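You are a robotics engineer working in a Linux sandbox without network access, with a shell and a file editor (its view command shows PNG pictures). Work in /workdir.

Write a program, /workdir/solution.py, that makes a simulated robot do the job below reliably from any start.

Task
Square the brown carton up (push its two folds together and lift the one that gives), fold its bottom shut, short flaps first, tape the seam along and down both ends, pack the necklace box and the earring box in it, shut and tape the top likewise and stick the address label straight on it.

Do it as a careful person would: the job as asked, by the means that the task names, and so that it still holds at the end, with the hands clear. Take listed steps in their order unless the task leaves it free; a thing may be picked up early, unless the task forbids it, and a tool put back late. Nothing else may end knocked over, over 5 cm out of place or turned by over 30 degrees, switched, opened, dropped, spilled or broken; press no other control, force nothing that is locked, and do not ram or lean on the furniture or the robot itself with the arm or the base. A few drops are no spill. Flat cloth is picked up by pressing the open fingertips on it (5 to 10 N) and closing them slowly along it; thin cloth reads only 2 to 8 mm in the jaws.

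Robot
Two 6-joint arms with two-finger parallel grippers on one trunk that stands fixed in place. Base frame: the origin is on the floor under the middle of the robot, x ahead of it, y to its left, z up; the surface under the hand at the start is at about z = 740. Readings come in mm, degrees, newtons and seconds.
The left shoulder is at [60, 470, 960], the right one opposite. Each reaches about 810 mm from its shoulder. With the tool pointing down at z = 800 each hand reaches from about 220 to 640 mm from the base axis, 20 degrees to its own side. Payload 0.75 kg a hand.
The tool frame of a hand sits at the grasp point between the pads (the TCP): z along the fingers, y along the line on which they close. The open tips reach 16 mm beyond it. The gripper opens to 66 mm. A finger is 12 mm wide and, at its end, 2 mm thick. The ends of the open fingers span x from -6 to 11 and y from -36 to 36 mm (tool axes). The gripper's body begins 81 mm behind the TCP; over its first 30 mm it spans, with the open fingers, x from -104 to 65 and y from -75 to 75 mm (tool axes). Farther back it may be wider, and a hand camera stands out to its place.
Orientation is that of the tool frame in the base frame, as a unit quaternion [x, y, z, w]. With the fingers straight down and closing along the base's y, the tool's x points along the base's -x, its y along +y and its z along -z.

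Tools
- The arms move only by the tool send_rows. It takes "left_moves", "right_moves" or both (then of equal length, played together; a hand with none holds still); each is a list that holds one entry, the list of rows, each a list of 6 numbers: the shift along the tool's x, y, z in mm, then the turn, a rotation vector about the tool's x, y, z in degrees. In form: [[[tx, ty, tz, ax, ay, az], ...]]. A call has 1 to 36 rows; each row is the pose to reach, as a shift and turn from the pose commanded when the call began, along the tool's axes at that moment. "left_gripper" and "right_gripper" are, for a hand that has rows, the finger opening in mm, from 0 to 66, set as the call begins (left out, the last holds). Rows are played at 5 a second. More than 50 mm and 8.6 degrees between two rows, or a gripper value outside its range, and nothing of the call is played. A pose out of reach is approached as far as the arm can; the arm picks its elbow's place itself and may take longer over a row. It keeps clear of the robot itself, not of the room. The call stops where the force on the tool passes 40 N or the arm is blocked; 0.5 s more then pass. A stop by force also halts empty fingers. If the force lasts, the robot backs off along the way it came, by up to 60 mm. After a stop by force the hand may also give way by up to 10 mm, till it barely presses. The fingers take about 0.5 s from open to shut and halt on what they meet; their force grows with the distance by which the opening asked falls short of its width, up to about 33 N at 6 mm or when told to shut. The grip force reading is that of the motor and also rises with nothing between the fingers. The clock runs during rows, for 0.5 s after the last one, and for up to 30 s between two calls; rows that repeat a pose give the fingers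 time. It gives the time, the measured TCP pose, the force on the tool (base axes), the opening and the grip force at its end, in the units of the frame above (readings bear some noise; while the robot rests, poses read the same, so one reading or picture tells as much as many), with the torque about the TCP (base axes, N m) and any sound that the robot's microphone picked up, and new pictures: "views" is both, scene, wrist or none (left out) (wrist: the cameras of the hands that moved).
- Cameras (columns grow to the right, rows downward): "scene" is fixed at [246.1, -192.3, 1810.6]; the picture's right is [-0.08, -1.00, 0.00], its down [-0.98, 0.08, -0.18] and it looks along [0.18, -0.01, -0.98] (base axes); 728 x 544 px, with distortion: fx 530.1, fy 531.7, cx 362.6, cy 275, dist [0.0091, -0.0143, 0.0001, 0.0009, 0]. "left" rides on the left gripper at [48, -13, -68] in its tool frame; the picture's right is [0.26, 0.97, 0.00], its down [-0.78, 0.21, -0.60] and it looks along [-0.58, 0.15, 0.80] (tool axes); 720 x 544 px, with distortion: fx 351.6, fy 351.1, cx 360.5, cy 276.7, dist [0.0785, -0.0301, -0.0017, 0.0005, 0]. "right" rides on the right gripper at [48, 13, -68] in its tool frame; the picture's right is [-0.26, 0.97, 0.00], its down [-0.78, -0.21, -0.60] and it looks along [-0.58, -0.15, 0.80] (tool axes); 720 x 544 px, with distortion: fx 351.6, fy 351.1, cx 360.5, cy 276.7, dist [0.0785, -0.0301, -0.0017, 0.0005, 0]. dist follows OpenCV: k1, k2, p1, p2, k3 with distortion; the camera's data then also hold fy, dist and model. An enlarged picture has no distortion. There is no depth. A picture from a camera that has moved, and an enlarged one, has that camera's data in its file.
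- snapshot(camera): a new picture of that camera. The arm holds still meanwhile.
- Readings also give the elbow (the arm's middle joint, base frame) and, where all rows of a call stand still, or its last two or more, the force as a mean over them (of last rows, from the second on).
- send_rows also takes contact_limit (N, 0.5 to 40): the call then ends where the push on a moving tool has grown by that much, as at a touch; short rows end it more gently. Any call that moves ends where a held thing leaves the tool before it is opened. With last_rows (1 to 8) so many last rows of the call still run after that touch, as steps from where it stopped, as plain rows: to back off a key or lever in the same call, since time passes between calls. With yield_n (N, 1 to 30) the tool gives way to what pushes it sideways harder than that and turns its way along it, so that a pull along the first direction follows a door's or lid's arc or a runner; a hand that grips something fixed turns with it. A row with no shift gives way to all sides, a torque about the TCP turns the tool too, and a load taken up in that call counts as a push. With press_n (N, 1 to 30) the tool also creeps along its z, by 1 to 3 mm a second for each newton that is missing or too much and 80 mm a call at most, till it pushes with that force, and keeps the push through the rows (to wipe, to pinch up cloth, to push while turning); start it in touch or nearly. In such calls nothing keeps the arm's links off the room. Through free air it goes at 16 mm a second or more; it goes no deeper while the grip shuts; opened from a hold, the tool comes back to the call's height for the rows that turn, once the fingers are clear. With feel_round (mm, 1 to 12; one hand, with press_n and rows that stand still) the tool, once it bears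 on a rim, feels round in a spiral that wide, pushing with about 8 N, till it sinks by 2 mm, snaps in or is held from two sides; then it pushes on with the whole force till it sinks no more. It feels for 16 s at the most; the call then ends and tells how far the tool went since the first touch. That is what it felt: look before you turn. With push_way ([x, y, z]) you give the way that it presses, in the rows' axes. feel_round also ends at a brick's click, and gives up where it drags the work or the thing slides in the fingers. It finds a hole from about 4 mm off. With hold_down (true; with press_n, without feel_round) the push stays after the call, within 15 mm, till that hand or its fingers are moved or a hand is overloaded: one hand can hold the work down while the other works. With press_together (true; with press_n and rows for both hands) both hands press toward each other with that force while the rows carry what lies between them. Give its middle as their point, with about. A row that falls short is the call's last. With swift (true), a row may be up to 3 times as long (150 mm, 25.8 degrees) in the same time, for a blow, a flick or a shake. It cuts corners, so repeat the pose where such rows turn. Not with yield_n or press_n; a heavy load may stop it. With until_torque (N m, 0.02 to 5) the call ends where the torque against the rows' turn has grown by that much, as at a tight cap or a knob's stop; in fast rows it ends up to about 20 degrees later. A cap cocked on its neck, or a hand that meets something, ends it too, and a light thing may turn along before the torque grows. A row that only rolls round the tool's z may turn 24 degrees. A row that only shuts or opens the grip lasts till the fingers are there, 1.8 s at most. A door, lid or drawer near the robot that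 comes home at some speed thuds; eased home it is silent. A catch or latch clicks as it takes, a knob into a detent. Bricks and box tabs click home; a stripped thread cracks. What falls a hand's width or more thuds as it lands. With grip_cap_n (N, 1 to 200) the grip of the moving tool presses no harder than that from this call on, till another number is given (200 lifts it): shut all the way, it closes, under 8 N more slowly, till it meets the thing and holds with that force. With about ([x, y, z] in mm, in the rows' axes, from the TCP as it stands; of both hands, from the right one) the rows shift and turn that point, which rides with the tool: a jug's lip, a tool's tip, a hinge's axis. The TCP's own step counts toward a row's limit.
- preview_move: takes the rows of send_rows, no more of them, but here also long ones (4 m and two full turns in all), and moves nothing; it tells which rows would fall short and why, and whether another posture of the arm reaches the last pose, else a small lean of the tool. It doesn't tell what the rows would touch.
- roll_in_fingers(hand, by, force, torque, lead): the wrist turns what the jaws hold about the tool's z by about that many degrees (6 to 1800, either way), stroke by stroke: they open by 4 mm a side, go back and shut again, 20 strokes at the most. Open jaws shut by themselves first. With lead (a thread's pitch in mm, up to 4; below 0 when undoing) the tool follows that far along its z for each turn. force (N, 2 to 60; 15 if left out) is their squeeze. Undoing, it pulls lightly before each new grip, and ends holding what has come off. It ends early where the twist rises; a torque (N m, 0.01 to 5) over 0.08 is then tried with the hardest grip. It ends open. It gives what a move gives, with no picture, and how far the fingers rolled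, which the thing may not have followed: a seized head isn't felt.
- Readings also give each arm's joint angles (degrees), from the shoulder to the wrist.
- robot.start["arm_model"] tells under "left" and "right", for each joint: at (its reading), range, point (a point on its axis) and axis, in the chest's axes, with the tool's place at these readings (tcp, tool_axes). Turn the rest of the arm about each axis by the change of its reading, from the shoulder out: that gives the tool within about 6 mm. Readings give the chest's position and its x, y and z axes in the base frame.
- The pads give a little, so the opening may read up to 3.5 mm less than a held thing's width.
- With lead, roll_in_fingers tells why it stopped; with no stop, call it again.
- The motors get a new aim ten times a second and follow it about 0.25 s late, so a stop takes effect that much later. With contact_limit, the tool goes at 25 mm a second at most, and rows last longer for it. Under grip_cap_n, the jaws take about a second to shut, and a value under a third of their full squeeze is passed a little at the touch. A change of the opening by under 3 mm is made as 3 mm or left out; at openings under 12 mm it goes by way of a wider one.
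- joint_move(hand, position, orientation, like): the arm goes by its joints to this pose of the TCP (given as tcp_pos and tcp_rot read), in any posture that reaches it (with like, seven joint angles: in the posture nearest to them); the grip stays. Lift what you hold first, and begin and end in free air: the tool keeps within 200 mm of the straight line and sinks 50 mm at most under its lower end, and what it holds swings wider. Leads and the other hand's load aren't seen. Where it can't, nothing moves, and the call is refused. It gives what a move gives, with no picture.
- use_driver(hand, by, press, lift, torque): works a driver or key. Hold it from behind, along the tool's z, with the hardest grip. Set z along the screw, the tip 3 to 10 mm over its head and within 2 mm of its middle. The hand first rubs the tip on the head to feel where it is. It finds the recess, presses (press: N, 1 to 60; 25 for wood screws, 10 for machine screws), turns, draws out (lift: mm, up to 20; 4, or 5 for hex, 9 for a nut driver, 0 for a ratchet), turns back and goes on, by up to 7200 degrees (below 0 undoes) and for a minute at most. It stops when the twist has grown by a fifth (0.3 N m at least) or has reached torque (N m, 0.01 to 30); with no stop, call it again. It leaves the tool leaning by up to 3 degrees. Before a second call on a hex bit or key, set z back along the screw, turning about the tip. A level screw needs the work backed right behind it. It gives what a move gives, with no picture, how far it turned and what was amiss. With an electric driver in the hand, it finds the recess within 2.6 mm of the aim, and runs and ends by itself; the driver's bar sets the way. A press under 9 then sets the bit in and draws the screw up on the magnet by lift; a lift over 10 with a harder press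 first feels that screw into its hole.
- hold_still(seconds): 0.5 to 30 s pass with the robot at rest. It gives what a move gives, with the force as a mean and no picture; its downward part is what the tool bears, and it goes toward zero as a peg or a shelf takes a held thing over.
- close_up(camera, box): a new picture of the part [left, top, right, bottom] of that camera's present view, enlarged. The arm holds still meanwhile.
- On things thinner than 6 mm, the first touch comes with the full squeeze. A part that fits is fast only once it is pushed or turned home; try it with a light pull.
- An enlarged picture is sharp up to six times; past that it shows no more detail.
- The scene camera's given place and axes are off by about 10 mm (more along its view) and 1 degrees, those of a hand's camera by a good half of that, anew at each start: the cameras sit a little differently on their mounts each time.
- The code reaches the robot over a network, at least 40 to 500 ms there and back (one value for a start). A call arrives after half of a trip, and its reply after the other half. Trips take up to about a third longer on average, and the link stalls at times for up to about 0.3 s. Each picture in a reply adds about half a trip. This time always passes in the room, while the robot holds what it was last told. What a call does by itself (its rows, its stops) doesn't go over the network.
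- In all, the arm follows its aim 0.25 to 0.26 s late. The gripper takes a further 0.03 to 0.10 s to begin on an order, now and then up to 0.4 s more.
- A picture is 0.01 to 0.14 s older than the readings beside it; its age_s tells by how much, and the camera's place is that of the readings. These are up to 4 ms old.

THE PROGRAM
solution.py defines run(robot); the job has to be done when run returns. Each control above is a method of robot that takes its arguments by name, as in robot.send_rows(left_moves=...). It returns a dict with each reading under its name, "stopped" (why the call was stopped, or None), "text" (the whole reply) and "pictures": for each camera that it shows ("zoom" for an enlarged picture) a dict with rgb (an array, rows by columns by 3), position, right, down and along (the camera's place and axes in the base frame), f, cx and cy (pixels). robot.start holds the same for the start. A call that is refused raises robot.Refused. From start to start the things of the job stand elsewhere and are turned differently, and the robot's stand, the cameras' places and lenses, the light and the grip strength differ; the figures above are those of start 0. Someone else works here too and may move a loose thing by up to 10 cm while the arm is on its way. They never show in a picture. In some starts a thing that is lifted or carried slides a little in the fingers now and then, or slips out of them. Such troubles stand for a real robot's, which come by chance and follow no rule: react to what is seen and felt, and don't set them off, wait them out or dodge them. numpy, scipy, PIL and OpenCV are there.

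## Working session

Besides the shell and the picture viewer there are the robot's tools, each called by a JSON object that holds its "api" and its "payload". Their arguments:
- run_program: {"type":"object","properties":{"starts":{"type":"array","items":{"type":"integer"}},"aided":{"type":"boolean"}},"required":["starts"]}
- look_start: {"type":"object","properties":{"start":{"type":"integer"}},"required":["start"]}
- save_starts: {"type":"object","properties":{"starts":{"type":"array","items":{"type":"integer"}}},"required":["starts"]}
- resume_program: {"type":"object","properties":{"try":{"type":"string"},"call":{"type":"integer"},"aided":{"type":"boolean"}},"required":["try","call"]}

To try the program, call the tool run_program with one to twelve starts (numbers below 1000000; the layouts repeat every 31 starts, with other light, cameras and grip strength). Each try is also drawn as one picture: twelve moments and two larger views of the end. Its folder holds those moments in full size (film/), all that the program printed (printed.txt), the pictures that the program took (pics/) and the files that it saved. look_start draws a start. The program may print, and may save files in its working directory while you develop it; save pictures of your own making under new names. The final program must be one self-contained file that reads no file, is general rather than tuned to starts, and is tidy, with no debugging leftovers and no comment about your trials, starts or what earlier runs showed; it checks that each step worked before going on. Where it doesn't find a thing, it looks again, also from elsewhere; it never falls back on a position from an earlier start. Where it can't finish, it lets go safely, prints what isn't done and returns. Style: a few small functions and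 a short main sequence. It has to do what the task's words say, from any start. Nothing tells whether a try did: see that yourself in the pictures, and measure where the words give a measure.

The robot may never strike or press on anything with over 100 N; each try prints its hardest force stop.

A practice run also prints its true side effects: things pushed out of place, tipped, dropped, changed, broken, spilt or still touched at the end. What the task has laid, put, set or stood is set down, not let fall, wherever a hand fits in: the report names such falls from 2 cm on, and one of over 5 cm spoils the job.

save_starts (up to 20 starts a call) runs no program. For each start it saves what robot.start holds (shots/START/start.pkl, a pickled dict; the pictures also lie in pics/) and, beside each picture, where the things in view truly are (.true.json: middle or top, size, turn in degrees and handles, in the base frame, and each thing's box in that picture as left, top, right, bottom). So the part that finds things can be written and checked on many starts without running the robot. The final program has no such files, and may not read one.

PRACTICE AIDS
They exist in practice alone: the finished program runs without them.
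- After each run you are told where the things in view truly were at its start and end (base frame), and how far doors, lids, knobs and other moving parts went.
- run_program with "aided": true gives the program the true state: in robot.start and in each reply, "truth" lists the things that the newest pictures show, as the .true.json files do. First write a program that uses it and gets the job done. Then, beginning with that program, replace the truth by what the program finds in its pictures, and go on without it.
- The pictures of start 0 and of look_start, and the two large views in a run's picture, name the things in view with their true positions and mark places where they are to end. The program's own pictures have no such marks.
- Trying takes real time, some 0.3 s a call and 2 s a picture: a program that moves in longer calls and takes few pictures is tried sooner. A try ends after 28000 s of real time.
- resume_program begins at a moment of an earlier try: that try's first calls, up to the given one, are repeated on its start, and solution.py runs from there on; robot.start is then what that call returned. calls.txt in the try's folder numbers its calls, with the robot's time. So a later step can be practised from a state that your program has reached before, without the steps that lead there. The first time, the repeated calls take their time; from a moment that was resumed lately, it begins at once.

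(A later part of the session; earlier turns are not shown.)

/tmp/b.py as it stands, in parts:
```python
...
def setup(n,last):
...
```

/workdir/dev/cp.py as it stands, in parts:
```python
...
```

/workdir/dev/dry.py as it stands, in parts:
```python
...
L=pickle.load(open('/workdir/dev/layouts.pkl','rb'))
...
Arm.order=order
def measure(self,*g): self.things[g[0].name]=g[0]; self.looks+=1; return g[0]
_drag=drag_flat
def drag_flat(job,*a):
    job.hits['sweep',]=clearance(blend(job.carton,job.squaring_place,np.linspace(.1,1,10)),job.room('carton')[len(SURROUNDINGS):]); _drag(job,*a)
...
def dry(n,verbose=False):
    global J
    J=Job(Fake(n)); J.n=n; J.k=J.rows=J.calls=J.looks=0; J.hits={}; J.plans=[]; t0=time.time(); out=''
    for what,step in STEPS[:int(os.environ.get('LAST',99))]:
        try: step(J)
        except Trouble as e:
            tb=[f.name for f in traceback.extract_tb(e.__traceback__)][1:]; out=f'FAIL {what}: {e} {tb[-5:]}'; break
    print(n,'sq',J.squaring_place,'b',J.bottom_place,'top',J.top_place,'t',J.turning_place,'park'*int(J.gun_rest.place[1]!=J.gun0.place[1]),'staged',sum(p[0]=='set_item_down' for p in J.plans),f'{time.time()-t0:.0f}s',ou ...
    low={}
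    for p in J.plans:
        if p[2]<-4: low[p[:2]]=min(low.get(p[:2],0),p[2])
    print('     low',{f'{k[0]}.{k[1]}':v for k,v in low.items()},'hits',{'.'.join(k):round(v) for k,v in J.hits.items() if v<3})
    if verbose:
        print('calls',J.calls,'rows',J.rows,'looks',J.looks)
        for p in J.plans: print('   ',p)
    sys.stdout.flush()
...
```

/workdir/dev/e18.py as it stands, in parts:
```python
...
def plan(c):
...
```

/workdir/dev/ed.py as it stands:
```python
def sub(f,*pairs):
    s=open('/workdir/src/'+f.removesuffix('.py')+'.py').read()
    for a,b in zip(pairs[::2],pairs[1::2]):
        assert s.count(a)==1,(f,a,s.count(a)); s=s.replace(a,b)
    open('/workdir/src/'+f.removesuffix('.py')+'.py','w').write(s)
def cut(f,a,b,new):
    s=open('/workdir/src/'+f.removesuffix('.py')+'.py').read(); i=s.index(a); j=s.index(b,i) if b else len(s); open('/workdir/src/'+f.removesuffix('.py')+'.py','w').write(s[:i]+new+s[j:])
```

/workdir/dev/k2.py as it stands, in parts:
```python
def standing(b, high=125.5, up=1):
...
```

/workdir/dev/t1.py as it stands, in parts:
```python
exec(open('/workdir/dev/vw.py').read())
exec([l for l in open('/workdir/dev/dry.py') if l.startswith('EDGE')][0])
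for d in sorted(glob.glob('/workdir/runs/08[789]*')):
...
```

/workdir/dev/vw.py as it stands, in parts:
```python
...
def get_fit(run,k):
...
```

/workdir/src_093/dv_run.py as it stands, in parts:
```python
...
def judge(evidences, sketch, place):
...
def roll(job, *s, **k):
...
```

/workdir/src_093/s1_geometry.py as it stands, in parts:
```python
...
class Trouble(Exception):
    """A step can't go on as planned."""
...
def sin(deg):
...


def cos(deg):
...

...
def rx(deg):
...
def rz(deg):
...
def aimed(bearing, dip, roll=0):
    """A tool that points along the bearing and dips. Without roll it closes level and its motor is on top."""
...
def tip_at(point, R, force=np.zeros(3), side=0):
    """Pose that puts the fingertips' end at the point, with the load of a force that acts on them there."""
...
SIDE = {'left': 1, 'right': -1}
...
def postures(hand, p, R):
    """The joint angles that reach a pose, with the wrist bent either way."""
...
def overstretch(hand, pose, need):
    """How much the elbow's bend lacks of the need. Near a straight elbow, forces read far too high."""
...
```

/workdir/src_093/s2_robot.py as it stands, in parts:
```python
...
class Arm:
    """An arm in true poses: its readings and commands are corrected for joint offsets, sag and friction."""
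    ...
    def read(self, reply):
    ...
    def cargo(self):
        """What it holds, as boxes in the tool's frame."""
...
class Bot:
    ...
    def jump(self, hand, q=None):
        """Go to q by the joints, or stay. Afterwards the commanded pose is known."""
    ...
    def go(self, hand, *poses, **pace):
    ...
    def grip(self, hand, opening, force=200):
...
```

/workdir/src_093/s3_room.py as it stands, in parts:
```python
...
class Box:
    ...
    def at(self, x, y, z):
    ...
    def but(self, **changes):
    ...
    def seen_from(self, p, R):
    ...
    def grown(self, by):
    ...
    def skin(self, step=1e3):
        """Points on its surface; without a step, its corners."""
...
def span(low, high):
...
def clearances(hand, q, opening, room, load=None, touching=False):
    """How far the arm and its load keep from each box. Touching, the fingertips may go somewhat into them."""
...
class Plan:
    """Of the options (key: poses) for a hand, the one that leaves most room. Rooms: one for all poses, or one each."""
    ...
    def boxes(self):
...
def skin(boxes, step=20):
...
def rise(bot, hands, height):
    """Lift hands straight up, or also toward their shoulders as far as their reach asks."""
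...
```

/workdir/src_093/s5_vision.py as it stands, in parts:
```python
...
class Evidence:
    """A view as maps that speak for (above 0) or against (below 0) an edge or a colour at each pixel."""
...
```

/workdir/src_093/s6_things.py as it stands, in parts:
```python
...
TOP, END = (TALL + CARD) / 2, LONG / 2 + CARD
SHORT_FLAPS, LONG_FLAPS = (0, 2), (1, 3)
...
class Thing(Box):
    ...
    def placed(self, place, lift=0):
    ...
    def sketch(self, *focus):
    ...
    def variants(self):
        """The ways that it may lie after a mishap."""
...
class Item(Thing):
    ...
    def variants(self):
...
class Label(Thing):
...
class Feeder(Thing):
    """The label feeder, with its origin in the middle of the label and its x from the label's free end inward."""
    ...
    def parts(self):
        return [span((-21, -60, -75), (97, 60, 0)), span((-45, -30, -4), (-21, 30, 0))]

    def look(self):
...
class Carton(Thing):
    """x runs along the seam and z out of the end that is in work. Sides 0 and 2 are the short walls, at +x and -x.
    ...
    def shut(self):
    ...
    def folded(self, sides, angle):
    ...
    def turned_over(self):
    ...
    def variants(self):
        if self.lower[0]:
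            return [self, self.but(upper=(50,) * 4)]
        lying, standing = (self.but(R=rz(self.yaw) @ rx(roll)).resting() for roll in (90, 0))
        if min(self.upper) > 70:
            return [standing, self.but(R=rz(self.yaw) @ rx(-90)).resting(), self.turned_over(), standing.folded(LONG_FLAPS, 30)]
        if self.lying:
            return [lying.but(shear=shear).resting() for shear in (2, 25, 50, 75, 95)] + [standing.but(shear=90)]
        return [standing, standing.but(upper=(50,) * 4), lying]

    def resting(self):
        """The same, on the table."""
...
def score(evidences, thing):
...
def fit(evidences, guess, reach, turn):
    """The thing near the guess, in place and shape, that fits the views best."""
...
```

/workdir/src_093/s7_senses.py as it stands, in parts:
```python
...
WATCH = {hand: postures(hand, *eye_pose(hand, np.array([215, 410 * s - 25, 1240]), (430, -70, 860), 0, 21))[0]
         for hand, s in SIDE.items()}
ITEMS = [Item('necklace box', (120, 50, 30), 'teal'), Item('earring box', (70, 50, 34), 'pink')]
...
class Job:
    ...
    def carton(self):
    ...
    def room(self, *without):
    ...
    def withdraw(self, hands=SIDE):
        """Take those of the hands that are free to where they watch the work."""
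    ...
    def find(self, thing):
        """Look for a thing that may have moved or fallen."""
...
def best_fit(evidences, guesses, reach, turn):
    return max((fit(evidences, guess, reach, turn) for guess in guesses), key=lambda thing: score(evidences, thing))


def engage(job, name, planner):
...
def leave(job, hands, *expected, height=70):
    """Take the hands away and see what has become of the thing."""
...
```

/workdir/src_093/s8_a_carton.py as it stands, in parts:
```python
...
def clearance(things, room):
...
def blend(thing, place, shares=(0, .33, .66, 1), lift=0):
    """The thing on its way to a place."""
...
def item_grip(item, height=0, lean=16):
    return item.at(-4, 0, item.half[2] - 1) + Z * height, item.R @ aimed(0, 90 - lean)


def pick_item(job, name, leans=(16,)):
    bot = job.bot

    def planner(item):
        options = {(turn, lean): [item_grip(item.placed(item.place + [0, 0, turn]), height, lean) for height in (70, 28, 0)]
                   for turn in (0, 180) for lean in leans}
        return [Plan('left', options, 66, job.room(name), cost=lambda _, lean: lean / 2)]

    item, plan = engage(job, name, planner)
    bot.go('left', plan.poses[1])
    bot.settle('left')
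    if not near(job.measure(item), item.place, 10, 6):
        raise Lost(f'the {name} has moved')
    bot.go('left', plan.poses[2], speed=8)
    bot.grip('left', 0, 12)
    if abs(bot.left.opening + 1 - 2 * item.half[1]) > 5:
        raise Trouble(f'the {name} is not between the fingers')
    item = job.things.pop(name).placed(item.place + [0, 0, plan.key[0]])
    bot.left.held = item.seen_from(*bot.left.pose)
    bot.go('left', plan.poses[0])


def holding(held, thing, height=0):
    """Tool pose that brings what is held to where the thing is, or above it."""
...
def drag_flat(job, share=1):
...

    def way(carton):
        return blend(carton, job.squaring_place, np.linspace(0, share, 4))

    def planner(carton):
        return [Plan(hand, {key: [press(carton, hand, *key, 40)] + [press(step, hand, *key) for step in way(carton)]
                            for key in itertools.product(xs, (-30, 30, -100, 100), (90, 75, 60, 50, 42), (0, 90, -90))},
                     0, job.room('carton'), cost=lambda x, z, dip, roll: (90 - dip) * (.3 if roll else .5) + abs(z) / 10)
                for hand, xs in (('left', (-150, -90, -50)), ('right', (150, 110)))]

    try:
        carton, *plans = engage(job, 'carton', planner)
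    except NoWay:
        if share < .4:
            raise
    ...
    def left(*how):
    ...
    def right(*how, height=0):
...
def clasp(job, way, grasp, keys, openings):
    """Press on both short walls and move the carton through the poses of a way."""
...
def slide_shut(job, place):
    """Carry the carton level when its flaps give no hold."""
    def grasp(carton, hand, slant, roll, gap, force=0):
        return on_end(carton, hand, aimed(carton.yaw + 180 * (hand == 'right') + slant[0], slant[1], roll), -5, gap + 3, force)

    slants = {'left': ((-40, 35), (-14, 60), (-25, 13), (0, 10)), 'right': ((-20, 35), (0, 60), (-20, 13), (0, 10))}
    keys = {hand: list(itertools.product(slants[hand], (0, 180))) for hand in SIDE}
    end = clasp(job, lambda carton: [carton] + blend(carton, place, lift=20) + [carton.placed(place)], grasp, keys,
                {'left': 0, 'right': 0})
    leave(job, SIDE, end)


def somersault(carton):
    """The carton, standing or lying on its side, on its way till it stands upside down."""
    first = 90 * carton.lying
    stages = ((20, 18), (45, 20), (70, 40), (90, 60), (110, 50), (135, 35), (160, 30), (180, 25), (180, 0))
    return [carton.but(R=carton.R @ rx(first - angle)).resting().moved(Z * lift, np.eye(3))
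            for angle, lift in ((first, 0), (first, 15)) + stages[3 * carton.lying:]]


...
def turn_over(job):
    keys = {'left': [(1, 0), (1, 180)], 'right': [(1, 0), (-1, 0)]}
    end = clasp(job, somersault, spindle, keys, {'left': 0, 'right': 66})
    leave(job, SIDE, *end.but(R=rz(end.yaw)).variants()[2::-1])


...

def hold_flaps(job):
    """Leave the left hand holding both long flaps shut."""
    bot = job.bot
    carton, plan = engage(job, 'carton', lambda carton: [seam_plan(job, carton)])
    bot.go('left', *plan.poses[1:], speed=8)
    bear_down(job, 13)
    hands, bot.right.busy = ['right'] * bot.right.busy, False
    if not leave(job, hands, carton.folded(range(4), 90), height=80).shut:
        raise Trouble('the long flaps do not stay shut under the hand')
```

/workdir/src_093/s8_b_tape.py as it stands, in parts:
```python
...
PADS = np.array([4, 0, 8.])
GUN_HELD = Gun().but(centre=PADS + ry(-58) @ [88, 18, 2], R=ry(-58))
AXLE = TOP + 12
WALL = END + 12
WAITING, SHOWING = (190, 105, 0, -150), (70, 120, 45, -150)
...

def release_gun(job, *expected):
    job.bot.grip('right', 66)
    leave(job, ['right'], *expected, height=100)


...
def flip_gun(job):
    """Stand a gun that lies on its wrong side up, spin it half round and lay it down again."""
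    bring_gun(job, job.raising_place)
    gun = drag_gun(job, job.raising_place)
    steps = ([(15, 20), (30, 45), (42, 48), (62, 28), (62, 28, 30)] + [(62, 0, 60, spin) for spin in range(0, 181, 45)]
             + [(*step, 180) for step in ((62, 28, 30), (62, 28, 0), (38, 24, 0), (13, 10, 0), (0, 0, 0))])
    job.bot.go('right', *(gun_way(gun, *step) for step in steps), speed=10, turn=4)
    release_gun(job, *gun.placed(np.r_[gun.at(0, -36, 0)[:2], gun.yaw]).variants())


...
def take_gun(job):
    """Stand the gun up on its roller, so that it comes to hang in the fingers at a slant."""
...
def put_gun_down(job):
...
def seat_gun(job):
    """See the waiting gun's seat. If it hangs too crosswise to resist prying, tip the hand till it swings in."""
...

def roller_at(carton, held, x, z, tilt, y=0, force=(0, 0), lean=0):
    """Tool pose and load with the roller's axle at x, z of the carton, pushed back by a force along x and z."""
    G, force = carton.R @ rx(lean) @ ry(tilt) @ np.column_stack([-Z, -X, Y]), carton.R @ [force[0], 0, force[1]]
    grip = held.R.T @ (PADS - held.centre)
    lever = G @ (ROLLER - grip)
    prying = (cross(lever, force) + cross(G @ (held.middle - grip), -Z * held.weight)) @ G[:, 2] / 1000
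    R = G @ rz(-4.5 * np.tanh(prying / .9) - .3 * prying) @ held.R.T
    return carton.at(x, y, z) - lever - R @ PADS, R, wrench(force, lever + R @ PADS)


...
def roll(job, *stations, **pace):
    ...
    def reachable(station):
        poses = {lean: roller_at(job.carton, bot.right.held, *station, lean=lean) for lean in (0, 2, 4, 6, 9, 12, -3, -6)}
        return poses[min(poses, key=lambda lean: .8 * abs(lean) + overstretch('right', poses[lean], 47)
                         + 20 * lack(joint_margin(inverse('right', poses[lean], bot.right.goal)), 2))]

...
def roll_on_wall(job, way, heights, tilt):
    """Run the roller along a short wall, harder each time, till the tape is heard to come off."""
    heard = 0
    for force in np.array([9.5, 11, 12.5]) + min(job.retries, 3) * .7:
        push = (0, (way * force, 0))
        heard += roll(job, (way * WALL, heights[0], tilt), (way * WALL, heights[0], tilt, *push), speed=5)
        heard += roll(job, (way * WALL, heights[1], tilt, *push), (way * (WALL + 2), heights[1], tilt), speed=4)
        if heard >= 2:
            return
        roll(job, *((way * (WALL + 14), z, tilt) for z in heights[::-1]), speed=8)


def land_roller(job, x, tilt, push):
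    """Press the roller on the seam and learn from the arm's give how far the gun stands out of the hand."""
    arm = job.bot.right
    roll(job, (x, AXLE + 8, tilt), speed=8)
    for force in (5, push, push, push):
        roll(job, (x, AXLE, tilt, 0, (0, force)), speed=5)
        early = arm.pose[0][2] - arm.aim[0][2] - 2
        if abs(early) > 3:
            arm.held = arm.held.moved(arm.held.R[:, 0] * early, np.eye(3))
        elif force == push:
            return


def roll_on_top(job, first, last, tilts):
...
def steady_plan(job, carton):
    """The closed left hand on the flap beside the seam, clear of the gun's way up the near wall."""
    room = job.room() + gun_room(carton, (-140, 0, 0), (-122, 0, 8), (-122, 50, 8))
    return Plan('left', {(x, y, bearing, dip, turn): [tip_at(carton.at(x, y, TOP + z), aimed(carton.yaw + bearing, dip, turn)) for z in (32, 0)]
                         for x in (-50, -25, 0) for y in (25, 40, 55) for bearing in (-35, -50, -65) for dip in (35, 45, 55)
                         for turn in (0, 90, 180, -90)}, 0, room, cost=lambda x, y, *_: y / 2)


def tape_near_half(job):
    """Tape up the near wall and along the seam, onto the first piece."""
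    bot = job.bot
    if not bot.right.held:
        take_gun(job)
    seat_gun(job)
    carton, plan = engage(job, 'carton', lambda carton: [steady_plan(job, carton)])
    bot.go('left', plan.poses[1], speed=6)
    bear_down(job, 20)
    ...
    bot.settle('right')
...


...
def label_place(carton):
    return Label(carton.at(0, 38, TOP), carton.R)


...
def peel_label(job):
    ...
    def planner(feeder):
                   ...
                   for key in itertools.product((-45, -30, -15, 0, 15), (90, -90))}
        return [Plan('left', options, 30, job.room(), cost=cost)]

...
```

```bash
cd /workdir; python3 - <<'E'
exec(open('dev/ed.py').read())
# label margin, item tilt
sub('s6_things','''        return [span((-21, -60, -75), (97, 60, 0)), span((-45, -30, -4), (-21, 30, 0))]
''','''        """Its body, and a margin round the label's free end, which a touch would pull off."""
        return [span((-21, -60, -75), (97, 60, 0)), span((-45, -30, -4), (-21, 30, 0)).grown(8)]
''',
'''            return [standing, self.but(R=rz(self.yaw) @ rx(-90)).resting(), self.turned_over(), standing.folded(LONG_FLAPS, 30)]
''','''            return [standing, self.but(R=rz(self.yaw) @ rx(-90)).resting(), self.turned_over(), lying, standing.folded(LONG_FLAPS, 30)]
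''')
sub('s8_a_carton','''    return item.at(-4, 0, item.half[2] - 1) + Z * height, item.R @ aimed(0, 90 - lean)
''','''    return item.at(-4, 0, item.half[2] - 1 + height), item.R @ aimed(0, 90 - lean)
''',
'''def pick_item(job, name, leans=(16,)):
    bot = job.bot

    def planner(item):
        options = {(turn, lean): [item_grip(item.placed(item.place + [0, 0, turn]), height, lean) for height in (70, 28, 0)]
                   for turn in (0, 180) for lean in leans}
        return [Plan('left', options, 66, job.room(name), cost=lambda _, lean: lean / 2)]
''','''def pick_item(job, name, leans=(16,)):
    """Take a box by its long sides. Close to other things the hand tilts sideways, and the box follows as the fingers shut."""
    bot = job.bot

    def gripped(item, turn, tilt):
        return item.but(centre=item.centre + Z * abs(tilt) / 5, R=item.R @ rz(turn) @ rx(tilt))

    def planner(item):
        options = {(turn, tilt, lean): [item_grip(gripped(item, turn, tilt), height, lean) for height in (70, 28, 0)]
                   for turn in (0, 180) for tilt in (0, 15, -15) for lean in leans}
        return [Plan('left', options, 66, job.room(name), cost=lambda _, tilt, lean: lean / 2 + abs(tilt) * .6)]
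''',
'''    item = job.things.pop(name).placed(item.place + [0, 0, plan.key[0]])
    bot.left.held = item.seen_from(*bot.left.pose)
''','''    del job.things[name]
    bot.left.held = gripped(item, *plan.key[:2]).seen_from(*bot.left.pose)
''',
'''    first = 90 * carton.lying
    stages''','''    first, way = 90 * carton.lying, -1 if carton.R[2, 1] > .7 else 1
    stages''',
'carton.R @ rx(first - angle))','carton.R @ rx(way * (first - angle)))',
'variants()[2::-1])','variants()[:3])')
sub('s8_b_tape','''def release_gun(job, *expected):
    job.bot.grip('right', 66)
    leave(job, ['right'], *expected, height=100)
''','''def release_gun(job, gun):
    job.bot.grip('right', 66)
    rise(job.bot, ['right'], 100)
    job.things['tape gun'] = gun
    job.find(gun)
    job.withdraw()
''',
"release_gun(job, *gun.placed(np.r_[gun.at(0, -36, 0)[:2], gun.yaw]).variants())","release_gun(job, gun.placed(np.r_[gun.at(0, -36, 0)[:2], gun.yaw]))",
'''def roller_at(''','''def ready_gun(job):
    """Have the gun wait in the hand, with the fingers well on its handle."""
    arm = job.bot.right
    for leeway in (14, 16, 20):
        if not arm.held:
            take_gun(job)
        seat_gun(job)
        along, _, across = arm.held.R.T @ (PADS - arm.held.centre)
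        if max(abs(across + 3), -98 - along) < leeway and arm.opening > HANDLE:
            return
        put_gun_down(job)
    raise Trouble('the tape gun does not stay in place in the fingers')


def roller_at(''',
"AXLE = TOP + 12\n","HANDLE = 20.3\nAXLE = TOP + 12\n",
'''    hold_flaps(job)
    take_gun(job)
    seat_gun(job)
''','''    hold_flaps(job)
    ready_gun(job)
''',
'''    if not bot.right.held:
        take_gun(job)
    seat_gun(job)
    carton''','''    ready_gun(job)
    carton''',
'''        elif force == push:
            return
''','''        elif force == push:
            return
    raise Trouble('the roller does not bear on the seam')
''',
'''        roll(job, *((way * (WALL + 14), z, tilt) for z in heights[::-1]), speed=8)
''','''        roll(job, *((way * (WALL + 14), z, tilt) for z in heights[::-1]), speed=8)
        if job.bot.right.opening < HANDLE:
            raise Trouble('the tape gun has slid in the fingers')
''',
"overstretch('right', poses[lean], 47)","overstretch('right', poses[lean], 52)",
"Label(carton.at(0, 38, TOP), carton.R)","Label(carton.at(0, 36.5, TOP), carton.R)",
"return [Plan('left', options, 30, job.room(), cost=cost)]","return [Plan('left', options, 30, job.room('label feeder') + feeder.boxes()[:1], cost=cost)]")
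E
grep -n "def overstretch" -A12 src/s1_geometry.py; grep -h "force left" runs/093_start*/log.txt | awk '{print $NF, $(NF-1), $5, $7}' | sort | awk '{k=$2" "$1; a[k]=a[k]" "$3"@"$4} END{for(k in a) print k,a[k]}' | cut -c1-260;  grep -h "force right" runs/093_start*/log.txt | awk '{print $NF, $(NF-1), $5, $7}' | sort | awk '{k=$2" "$1; a[k]=a[k]" "$3"@"$4} END{for(k in a) print k,a[k]}' | cut -c1-330
```

```text
178:def overstretch(hand, pose, need):
179-    """How much the elbow's bend lacks of the need. Near a straight elbow, forces read far too high."""
180-    return lack(min((q[2] for q in postures(hand, *pose[:2])), default=0), need)
181-
182-
183-def joint_margin(q):
184-    return -99 if q is None else min((q - LOWEST).min(), (HIGHEST - q).min(), q[2] - 12)
185-
186-
187-SAG = np.array([0, -.22, -.11, -.67, -.66, 0])
188-GIVE = np.array([.18, .18, .2, .75, .75, 2.3])
189-FRICTION, LOAD_FRICTION = np.array([[.17, .49, .12, .14, .17, .15], [0, .09, .09, 0, 0, 0]])
190-
['tape_near_half', 'shut_and_tape']  29@51
['bear_down', 'tape_near_half']  31@61 32@51 32@55 33@45 34@50 36@49 36@55
['push_flaps', 'spread_long_flaps']  29@44 29@46 31@40
['spread_long_flaps', 'pack_boxes']  31@31
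['swing', 'glance']  29@41 30@32
['rise', 'let_go']  29@28 30@31 30@32
['rise', 'leave']  30@26 31@32 34@33
['swing', 'travel']  29@40 29@42 30@35 30@36 30@38 30@38 30@39 31@28 31@35 31@36 31@39 32@29 32@32 32@37 32@37 32@39 32@40 33@34
['settle', 'settle']  29@55 29@55 30@51 30@52 30@55 30@74 32@51 33@74
['tape_near_half', 'shut_and_tape']  29@47 29@49 30@45 30@46 30@46 30@46 30@47 30@48 30@48 30@50 30@50 30@51 30@51 30@54 30@54 31@47 31@47 31@48 31@48 31@48 31@48 31@50 32@45 32@47 32@47 32@47 32@48 32@49 32@51 33@50 33@51
['tape_far_half', 'shut_and_tape']  29@47 29@53 29@54 30@46 30@49 30@50 31@45
['park_gun', 'tape_near_half']  31@47 31@53 32@46 32@46
['roll_on_wall', 'tape_near_half']  29@46 29@51 30@46 30@46 30@50 30@53 31@46 31@46 31@47 31@47 31@51 32@46 32@49 32@49 32@50 33@49 33@50 34@50 34@53
['roll_on_wall', 'tape_far_half']  29@49 31@54 33@49 34@46 34@47
['rise', 'leave']  33@33
['swing', 'travel']  29@40 30@38 30@42 30@43 31@34 31@40 32@31 33@42
['land_roller', 'roll_on_top']  29@49 29@60 30@47 31@46 31@48 31@49 32@45 32@47 33@47
['crimp', 'shut_and_tape']  29@46
['settle', 'settle']  29@48 29@50 29@52 30@47 30@49 30@49 30@50 30@50 31@46 31@48 31@49 31@52 32@46 32@46 32@49 32@52 32@52 33@45 33@47 33@48 33@48 34@45 34@47 35@47
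```

```bash
cd /workdir; python3 - <<'E'
exec(open('dev/ed.py').read())
cut('s8_b_tape',"    return Plan('left', {(x, y, bearing, dip, turn): [tip_at(carton.at(x, y, TOP + z)","\n\ndef tape_near_half",'''    options = {(x, y, bearing, dip, turn): [tip_at(carton.at(x, y, TOP + z), aimed(carton.yaw + bearing, dip, turn)) for z in (32, 0)]
               for x in (-50, -25, 0) for y in (25, 40, 55) for bearing in (-35, -50, -65) for dip in (35, 45, 55)
               for turn in (0, 90, 180, -90)}
    return Plan('left', options, 0, room, cost=lambda *key: (key[1] + overstretch('left', options[key][1], 62)) / 2)
''')
s=open('dev/dry.py').read()
s=s.replace("    return r\nArm.order=order","""        if 'label feeder' in J.things and fn not in ('peel_label',) and not J.label and not isinstance(self.held,Label):
            c=clearances(self.hand,q,self.opening,[J.things['label feeder'].boxes()[1].grown(-8)],skin(self.cargo()) if self.held else None).min()
            k=(fn,self.hand[0],'TAB'); J.hits[k]=min(J.hits.get(k,99),c)
    return r
Arm.order=order""").replace("if v<3})","if v<(14 if k[-1]=='TAB' else 3)},'tilts',[p[3] for p in J.plans if p[0]=='pick_item' and p[3][1]])")
s=s.replace("def measure(self,*g): self.things[g[0].name]=g[0]; self.looks+=1; return g[0]","def measure(self,*g):\n    r=g[2] if sys._getframe(2).f_code.co_name=='turn_over' else g[0]; self.things[r.name]=r; self.looks+=1; return r\nJob.find=lambda s,t: s.measure(t.variants()[0] if sys._getframe(2).f_code.co_name=='flip_gun' else t)")
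open('dev/dry.py','w').write(s)
E
cat > /tmp/bf.py <<'E'
exec(open('/workdir/dev/cp.py').read())
import sys
for run in sys.argv[1:]:
    F=pickle.load(open(f'/workdir/runs/{run}/fits.pkl','rb'))
    for k,f in enumerate(F):
        if len(f[1])>1 and f[3]==110 and f[1][0]['__c']=='Carton':
            vs,g,r=get_fit(run,k); ev=[Evidence(v,[]) for v in vs]
            fs=[fit(ev,x,110,35) for x in g]
            print(run[4:],k,f[5][1:3],' '.join(f'{score(ev,x):.2f}/{judge(ev,x.sketch(),x.place)[0]:.2f}' for x in fs),[round(x.shear) for x in fs] if 'square_up' in f[5] else '',flush=True)
E
nproc; (OMP_NUM_THREADS=1 python3 /tmp/bf.py 093_start12 093_start3 093_start21 093_start25 093_start11 093_start16 > /tmp/bf.txt 2>&1 &) ; OMP_NUM_THREADS=1 python3 dev/dry.py 26 13 2>&1 | cut -c1-420; cat /tmp/bf.txt
```

```text
2
26 sq [ 465. -280.  -90.] b [395. -85. -50.] top [395. -40. -50.] t [410. -90. -86.]  staged 2 87s 
     low {'pick_item.l': -7} hits {'peel_label.l.label ': -1, 'peel_label.l.fixed': 0, 'lay_label.l.carton': 0} tilts [(0, -15, 16)]
13 sq [ 450. -200.  -90.] b [395. -85. -50.] top [395. -40. -50.] t [410. -90. -86.]  staged 2 79s 
     low {'pick_item.l': -7} hits {'travel.l.TAB': 7, 'pick_item.l.label ': -1, 'pick_item.l.TAB': 8, 'set_item_down.l.label ': -1, 'set_item_down.l.TAB': 8, 'peel_label.l.label ': -4, 'lay_label.l.carton': -2} tilts [(180, -15, 16)]
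start12 18 ['_logged_measure', 'leave'] 0.13/0.49 0.05/0.20 0.05/0.15 0.03/0.13 [90, 68, 42, 2]
start12 36 ['_logged_measure', 'leave'] 0.22/0.58 0.13/0.39 
start12 41 ['_logged_measure', 'find'] 0.19/0.50 0.05/0.22 0.09/0.26 0.12/0.39 
start12 55 ['_logged_measure', 'leave'] 0.05/0.17 0.11/0.42 0.11/0.30 
start12 57 ['_logged_measure', 'find'] 0.05/0.18 0.01/0.13 
start12 65 ['_logged_measure', 'find'] 0.06/0.17 0.02/0.12 
start12 73 ['_logged_measure', 'find'] 0.06/0.19 0.03/0.11 
start12 81 ['_logged_measure', 'find'] 0.05/0.18 0.02/0.11 
start3 18 ['_logged_measure', 'leave'] 0.18/0.56 0.03/0.22 0.03/0.19 0.03/0.15 [90, 68, 44, 2]
start3 35 ['_logged_measure', 'leave'] 0.19/0.67 0.14/0.42 
```

```bash
cd /workdir; cat /tmp/b.py; cat > /tmp/c.py <<'E'
exec(open('/workdir/dev/dry.py').read().split("if __name__")[0])
for n in range(31):
    l=L[n]; f=Feeder().placed(l['feeder']); tab=[f.boxes()[1].grown(-8)]
    for it,k in zip(ITEMS,('necklace','earring')):
        it=it.placed(l[k]); out=[]
        for tilt in (0,15,-15,25,-25):
            best=-99
            for turn in (0,180):
                g=it.but(centre=it.centre+Z*abs(tilt)/5,R=it.R@rz(turn)@rx(tilt))
                qs=[postures('left',*item_grip(g,h))[:1] for h in (28,0)]
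                if all(qs): best=max(best,min(clearances('left',q[0],66,tab).min() for q in qs))
            out.append(round(best))
        if out[0]<22: print(n,k,it.place,f.place,out)
E
OMP_NUM_THREADS=1 python3 /tmp/c.py; sleep 120; tail -n +11 /tmp/bf.txt
```

```text
import sys; sys.argv=['x']
__name__='x'
exec(open('/workdir/dev/dry.py').read())
s=open('/workdir/dev/cp.py').read(); exec(s[s.index('def why'):])
def setup(n,last):
    global J
    J=Job(Fake(n)); J.n=n; J.k=J.rows=J.calls=J.looks=0; J.hits={}; J.plans=[]
    for what,step in STEPS[:last]: step(J)
    print(n,{k:t.place for k,t in J.things.items()},J.front,J.left_edge,J.leaflet.centre,getattr(J,'squaring_place',0))
13 necklace [ 468.   36. -128.] [573. 146.   2.] [15, 16, 85, 18, 90]
26 necklace [471. 117.  85.] [573. 122.  14.] [2, 10, 16, 17, 26]
29 necklace [466. 141. -67.] [591. 161.  27.] [18, 37, 35, 47, 45]
start3 40 ['_logged_measure', 'find'] 0.20/0.57 0.07/0.26 0.07/0.29 0.15/0.49 
start3 53 ['_logged_measure', 'leave'] 0.37/0.64 0.08/0.23 0.14/0.41 
start3 78 ['_logged_measure', 'leave'] 0.16/0.72 0.11/0.41 
start21 18 ['_logged_measure', 'leave'] 0.02/0.14 0.08/0.25 0.16/0.54 0.05/0.18 [92, 58, 36, 2]
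start21 21 ['_logged_measure', 'find'] 0.05/0.18 0.05/0.17 0.04/0.13 0.19/0.55 0.22/0.63 0.05/0.18 
start21 41 ['_logged_measure', 'leave'] 0.27/0.74 0.16/0.50 
start21 50 ['_logged_measure', 'find'] 0.07/0.34 0.06/0.21 0.31/0.68 0.08/0.28 
start21 77 ['_logged_measure', 'leave'] 0.29/0.74 0.17/0.55 
```

```bash
cd /workdir; python3 - <<'E'
exec(open('dev/ed.py').read())
sub('s8_a_carton',"""    bot.go('left', plan.poses[0])


def holding""","""    rise(bot, ['left'], 70)


def holding""")
sub('s7_senses',"""    return max((fit(evidences, guess, reach, turn) for guess in guesses), key=lambda thing: score(evidences, thing))
""","""    return max((fit(evidences, guess, reach, turn) for guess in guesses),
               key=lambda thing: 2 * score(evidences, thing) + judge(evidences, thing.sketch(), thing.place)[0])
""")
E
pkill -f bf.py; tail -n +19 /tmp/bf.txt
cat > /tmp/d.py <<'E'
exec(open('/tmp/b.py').read())
n=int(os.environ['N']); setup(n,2); rng=np.random.default_rng(n)
for name in ('necklace box','earring box'): J.things.pop(name)
for k in range(14):
    a=rng.uniform(0,360); r=rng.uniform(60,130); base=(J.top_place,J.bottom_place)[k%2]
    pl=base+[r*cos(a),r*sin(a),rng.uniform(-25,25)]
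    c=Carton().but(shear=90,R=np.eye(3)).resting()
    c=(c.turned_over() if k%2==0 else c).folded(range(4),90).resting().placed(pl)
    if pl[0]<J.front+20 or clearance([c],J.room('carton')[3:])<3: continue
    J.things['carton']=c; J.plans=[]
    for h in SIDE: J.bot.jump(h,WATCH[h])
    try: slide_shut(J,base); r=[(p[2],p[3][0]) for p in J.plans]
    except Trouble as e: r=str(e)
    print(pl,r,flush=True)
E
(N=0 OMP_NUM_THREADS=1 python3 /tmp/d.py > /tmp/d0.txt 2>&1 &); N=21 OMP_NUM_THREADS=1 python3 /tmp/d.py | cut -c1-150; sleep 10; cut -c1-150 /tmp/d0.txt
```

```text
start25 20 ['_logged_measure', 'leave'] 0.17/0.52 0.05/0.25 0.04/0.20 0.06/0.17 [90, 74, 40, 2]
start25 36 ['_logged_measure', 'leave'] 0.27/0.67 0.22/0.58 
21 {'label feeder': array([522., -11., -13.]), 'tape gun': array([ 545., -725.,   -0.]), 'earring box': array([ 521.,  131., -104.]), 'carton': array(
[ 385. -170.  -40.] [(5, (-40, 35)), (13, (0, 60))]
[ 352. -191.  -41.] [(4, (-25, 13)), (16, (-20, 13))]
[ 361. -197.  -66.] [(17, (0, 10)), (14, (-20, 13))]
[ 334. -200.  -75.] [(16, (0, 10)), (13, (-20, 13))]
[ 381. -141.  -39.] [(3, (-40, 35)), (13, (0, 60))]
[375. -65. -65.] [(15, (0, 10)), (14, (-20, 13))]
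0 {'label feeder': array([564.,  72.,  30.]), 'tape gun': array([ 495., -675.,    0.]), 'carton': array([ 386., -230.,  -81.]), 'earring box': array([
[ 344. -100.  -73.] [(9, (-40, 35)), (10, (-20, 35))]
[511. -73. -29.] the right hand has no room to work
[ 308. -109.  -48.] [(-11, (-40, 35)), (13, (-20, 35))]
[ 502. -131.  -75.] [(12, (0, 10)), (15, (-20, 13))]
[434. -89. -39.] the right hand has no room to work
[367.  45. -74.] [(0, (-40, 35)), (10, (-20, 35))]
[330. -98. -25.] the left hand has no room to work
[502. -98. -42.] the right hand has no room to work
[ 362. -121.  -68.] [(9, (-40, 35)), (11, (-20, 35))]
[ 378. -180.  -59.] [(17, (0, 10)), (15, (-20, 13))]
[273. -29. -28.] the left hand has no room to work
[332.  -7. -59.] [(15, (-25, 13)), (14, (-20, 13))]
```

```bash
cd /workdir; python3 - <<'E'
exec(open('dev/ed.py').read())
sub('s8_a_carton',"""    slants = {'left': ((-40, 35), (-14, 60), (-25, 13), (0, 10)), 'right': ((-20, 35), (0, 60), (-20, 13), (0, 10))}
    keys = {hand: list(itertools.product(slants[hand], (0, 180))) for hand in SIDE}
    end = clasp(job, lambda carton: [carton] + blend(carton, place, lift=20) + [carton.placed(place)], grasp, keys,
                {'left': 0, 'right': 0})
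    leave(job, SIDE, end)
""","""    def way(carton):
        return [carton] + blend(carton, place, lift=20) + [carton.placed(place)]

    def attempt(slants):
        return clasp(job, way, grasp, {hand: list(itertools.product(slants[hand], (0, 180))) for hand in SIDE}, {'left': 0, 'right': 0})

    slants = {'left': [(-40, 35), (-14, 60), (-25, 13), (0, 10)], 'right': [(-20, 35), (0, 60), (-20, 13), (0, 10)]}
    try:
        end = attempt(slants)
    except NoWay:
        end = attempt({hand: slants[hand] + [(-45, 13), (-45, 30), (-55, 20), (-35, 50), (-20, 60)] for hand in SIDE})
    leave(job, SIDE, end)
""".replace('attempt','move'))
E
(N=0 OMP_NUM_THREADS=1 python3 /tmp/d.py > /tmp/d0.txt 2>&1 &); N=7 OMP_NUM_THREADS=1 python3 /tmp/d.py | cut -c1-150; sleep 20; cut -c1-150 /tmp/d0.txt
```

```text
7 {'label feeder': array([501., 226., -32.]), 'tape gun': array([ 445., -575.,    0.]), 'earring box': array([341., 282.,  21.]), 'carton': array([ 41
[ 308. -127.  -36.] [(-21, (-20, 60)), (13, (-20, 35))]
[408.  -5. -31.] [(15, (-25, 13)), (15, (-25, 13)), (8, (-45, 13))]
[512. -36. -35.] the right hand has no room to work
[315. -69. -61.] [(16, (-25, 13)), (13, (-20, 13))]
[392.  51. -50.] [(9, (-40, 35)), (9, (-20, 35))]
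[ 273. -128.  -35.] [(0, (-14, 60)), (15, (-20, 13))]
[ 302. -130.  -64.] [(10, (-40, 35)), (10, (-20, 35))]
[450.   2. -73.] [(13, (0, 10)), (14, (-20, 13))]
[489. -19. -52.] [(-1, (-40, 35)), (-1, (-35, 50)), (5, (-45, 30))]
[ 485. -137.  -49.] [(17, (0, 10)), (8, (-20, 35))]
[318. -38. -74.] [(10, (-40, 35)), (9, (-20, 35))]
[433.  16. -65.] [(14, (0, 10)), (15, (-20, 13))]
[354.   4. -33.] [(-13, (-40, 35)), (5, (-20, 35))]
[439. -20. -31.] [(16, (0, 10)), (16, (0, 10)), (3, (-45, 13))]
0 {'label feeder': array([564.,  72.,  30.]), 'tape gun': array([ 495., -675.,    0.]), 'carton': array([ 386., -230.,  -81.]), 'earring box': array([
[ 344. -100.  -73.] [(9, (-40, 35)), (10, (-20, 35))]
[511. -73. -29.] the right hand has no room to work
[ 308. -109.  -48.] [(-11, (-40, 35)), (13, (-20, 35))]
[ 502. -131.  -75.] [(12, (0, 10)), (15, (-20, 13))]
[434. -89. -39.] [(10, (-40, 35)), (10, (-40, 35)), (5, (-45, 30))]
[367.  45. -74.] [(0, (-40, 35)), (10, (-20, 35))]
[330. -98. -25.] [(-22, (-20, 60)), (10, (0, 60))]
[502. -98. -42.] [(17, (0, 10)), (17, (0, 10)), (6, (-45, 30))]
[ 362. -121.  -68.] [(9, (-40, 35)), (11, (-20, 35))]
[ 378. -180.  -59.] [(17, (0, 10)), (15, (-20, 13))]
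[273. -29. -28.] the left hand has no room to work
[332.  -7. -59.] [(15, (-25, 13)), (14, (-20, 13))]
```

```bash
cd /workdir; grep -h "^calls" runs/093_start*/printed.txt; (OMP_NUM_THREADS=1 timeout 3000 python3 dev/dry.py > /tmp/dry.txt 2>&1 &) ; sleep 570; cut -c1-330 /tmp/dry.txt
```

```text
calls 772 robot s 2020 real s 5215 cpu 599 MB 590
calls 646 robot s 1628 real s 4308 cpu 462 MB 397
calls 552 robot s 1710 real s 5719 cpu 1927 MB 689
calls 657 robot s 1634 real s 4536 cpu 474 MB 396
calls 694 robot s 2020 real s 4986 cpu 554 MB 463
calls 670 robot s 1761 real s 4588 cpu 489 MB 396
calls 740 robot s 2204 real s 5393 cpu 568 MB 401
calls 705 robot s 1745 real s 4682 cpu 490 MB 400
calls 784 robot s 2009 real s 5395 cpu 689 MB 671
calls 716 robot s 1824 real s 4685 cpu 530 MB 400
calls 724 robot s 1845 real s 5355 cpu 832 MB 688
calls 740 robot s 1942 real s 4909 cpu 555 MB 394
1 sq [ 465. -280.  -90.] b [395. -85. -50.] top [395. -40. -50.] t [410. -90. -86.]  staged 2 66s 
     low {} hits {'sweep': 3, 'peel_label.l.label ': 0, 'lay_label.l.carton': -2} tilts [(180, 15, 16)]
0 sq [ 465. -280.  -90.] b [395. -85. -50.] top [395. -40. -50.] t [410. -90. -86.]  staged 2 70s 
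     low {'drag_flat.l': -22, 'peel_label.l': -7} hits {'peel_label.l.label ': -4, 'peel_label.l.carton': -2, 'lay_label.l.carton': -2} tilts []
3 sq [ 465. -280.  -90.] b [395. -85. -50.] top [395. -40. -50.] t [410. -90. -86.]  staged 1 60s 
     low {} hits {'peel_label.l.label ': -4, 'lay_label.l.carton': -2} tilts [(180, 15, 16)]
2 sq [ 465. -190.  -90.] b [395. -85. -50.] top [395. -40. -50.] t [410. -90. -86.]  staged 1 66s 
     low {} hits {'peel_label.l.label ': -4, 'lay_label.l.carton': 0} tilts [(180, -15, 16)]
4 sq [ 465. -200.  -80.] b [395. -85. -50.] top [395. -40. -50.] t [ 410. -120.  -86.]  staged 1 61s 
     low {} hits {'peel_label.l.label ': 0, 'lay_label.l.carton': -1} tilts []
5 sq [ 465. -280.  -90.] b [395. -85. -50.] top [385. -50. -50.] t [ 410. -210.  -86.]  staged 1 67s 
     low {} hits {'rise.l.TAB': 11, 'peel_label.l.label ': 0, 'lay_label.l.carton': -1} tilts []
6 sq [ 465. -190.  -90.] b [395. -85. -50.] top [395. -40. -50.] t [410. -90. -86.]  staged 1 48s 
     low {} hits {'peel_label.l.label ': -4, 'lay_label.l.carton': -2} tilts []
7 sq [ 465. -170.  -90.] b [395. -85. -50.] top [395. -40. -50.] t [410. -90. -86.]  staged 1 47s 
     low {} hits {'peel_label.l.label ': -4, 'lay_label.l.carton': -1} tilts []
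9 sq [ 465. -280.  -90.] b [395. -85. -50.] top [395. -40. -50.] t [410. -90. -86.]  staged 1 42s 
     low {'drag_flat.l': -22} hits {'peel_label.l.label ': 0, 'lay_label.l.carton': 0} tilts []
8 sq [ 465. -290.  -90.] b [395. -85. -50.] top [375. -40. -50.] t [ 395. -210.  -86.]  staged 2 50s 
     low {} hits {'peel_label.l.label ': -1, 'lay_label.l.carton': -2} tilts [(180, -15, 16)]
10 sq [439. -87. -81.] b [395. -85. -50.] top [395. -40. -50.] t [410. -90. -86.]  staged 1 39s 
     low {} hits {'peel_label.l.label ': 0, 'lay_label.l.carton': -2} tilts []
11 sq [ 465. -190.  -90.] b [415. -85. -50.] top [415. -40. -50.] t [410. -90. -86.]  staged 0 42s 
     low {} hits {'peel_label.l.label ': 0, 'lay_label.l.carton': -1} tilts [(180, 15, 16)]
12 sq [ 465. -280.  -90.] b [395. -85. -50.] top [395. -40. -50.] t [410. -90. -86.]  staged 1 46s 
     low {} hits {'peel_label.l.label ': -4, 'lay_label.l.carton': 0} tilts []
13 sq [ 450. -200.  -90.] b [395. -85. -50.] top [395. -40. -50.] t [410. -90. -86.]  staged 2 58s 
     low {'pick_item.l': -7} hits {'travel.l.TAB': 7, 'pick_item.l.TAB': 13, 'rise.l.TAB': 7, 'set_item_down.l.label ': -1, 'set_item_down.l.TAB': 8, 'peel_label.l.label ': -4, 'lay_label.l.carton': -2} tilts [(180, -15, 16)]
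14 sq [ 465. -180.  -90.] b [395. -85. -50.] top [395. -40. -50.] t [410. -90. -86.]  staged 1 44s 
     low {} hits {'peel_label.l.label ': -1, 'lay_label.l.carton': 0} tilts []
15 sq [ 465. -190.  -90.] b [395. -85. -50.] top [395. -40. -50.] t [410. -90. -86.]  staged 1 52s 
     low {} hits {'peel_label.l.label ': -1, 'lay_label.l.carton': -2} tilts []
16 sq [ 465. -200.  -80.] b [395. -85. -50.] top [395. -40. -50.] t [410. -90. -86.]  staged 1 60s 
     low {} hits {'peel_label.l.label ': 0, 'lay_label.l.carton': -1} tilts []
17 sq [ 465. -200.  -80.] b [395. -85. -50.] top [395. -40. -50.] t [ 410. -105.  -86.]  staged 2 54s 
     low {} hits {'peel_label.l.label ': 0, 'lay_label.l.carton': -2} tilts []
18 sq [ 465. -280.  -90.] b [395. -85. -50.] top [395. -40. -50.] t [410. -90. -86.]  staged 1 48s 
     low {} hits {'peel_label.l.label ': -1, 'lay_label.l.carton': -2} tilts []
19 sq [ 465. -190.  -90.] b [395. -85. -50.] top [395. -40. -50.] t [410. -90. -86.]  staged 2 48s 
     low {} hits {'rise.l.TAB': 10, 'peel_label.l.label ': -1, 'lay_label.l.carton': -1} tilts [(0, -15, 16)]
```

```bash
cd /workdir; sleep 240; tail -n +41 /tmp/dry.txt | cut -c1-330 | grep -v "^[0-9]* sq.*[0-9]s $" ; grep -c sq /tmp/dry.txt; cat > /tmp/c.py <<'E'
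exec(open('/workdir/dev/dry.py').read().split("if __name__")[0])
out=[]
for n in range(31):
    l=L[n]; f=Feeder().placed(l['feeder'])
    for it,k in zip(ITEMS,('necklace','earring')): out.append((round(clearance([it.placed(l[k])],f.boxes()[1:])),n,k[0]))
print(sorted(out)[:12])
E
python3 /tmp/c.py
```

```text
     low {} hits {'peel_label.l.label ': -4, 'lay_label.l.carton': -2} tilts []
     low {'drag_flat.l': -20, 'move_by_flap.r': -6, 'clasp.l': -7} hits {'rise.l.TAB': 12, 'roll_on_wall.r.mate': 3, 'clasp.l.label ': 0, 'clasp.l.TAB': 9, 'peel_label.l.label ': -4, 'peel_label.l.carton': -2, 'lay_label.l.carton': 0} tilts []
     low {} hits {'peel_label.l.label ': 0, 'lay_label.l.carton': -1} tilts []
     low {} hits {'peel_label.l.label ': -4, 'lay_label.l.carton': -2} tilts []
     low {} hits {'peel_label.l.label ': -4, 'lay_label.l.carton': -2} tilts [(180, -15, 16)]
     low {} hits {'peel_label.l.label ': -4, 'lay_label.l.carton': -2} tilts []
     low {'pick_item.l': -7} hits {'peel_label.l.label ': -1, 'peel_label.l.fixed': 0, 'lay_label.l.carton': 0} tilts [(0, -15, 16)]
     low {} hits {'peel_label.l.label ': 0, 'lay_label.l.carton': -1} tilts []
     low {} hits {'peel_label.l.label ': -1, 'lay_label.l.carton': 0} tilts []
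     low {} hits {'peel_label.l.label ': -4, 'lay_label.l.carton': 0} tilts [(0, 15, 16)]
30
[(29, 14, 'e'), (29, 19, 'e'), (32, 22, 'e'), (33, 21, 'n'), (34, 5, 'n'), (36, 26, 'n'), (36, 30, 'n'), (37, 8, 'e'), (37, 23, 'n'), (42, 24, 'n'), (43, 2, 'n'), (43, 13, 'n')]
```

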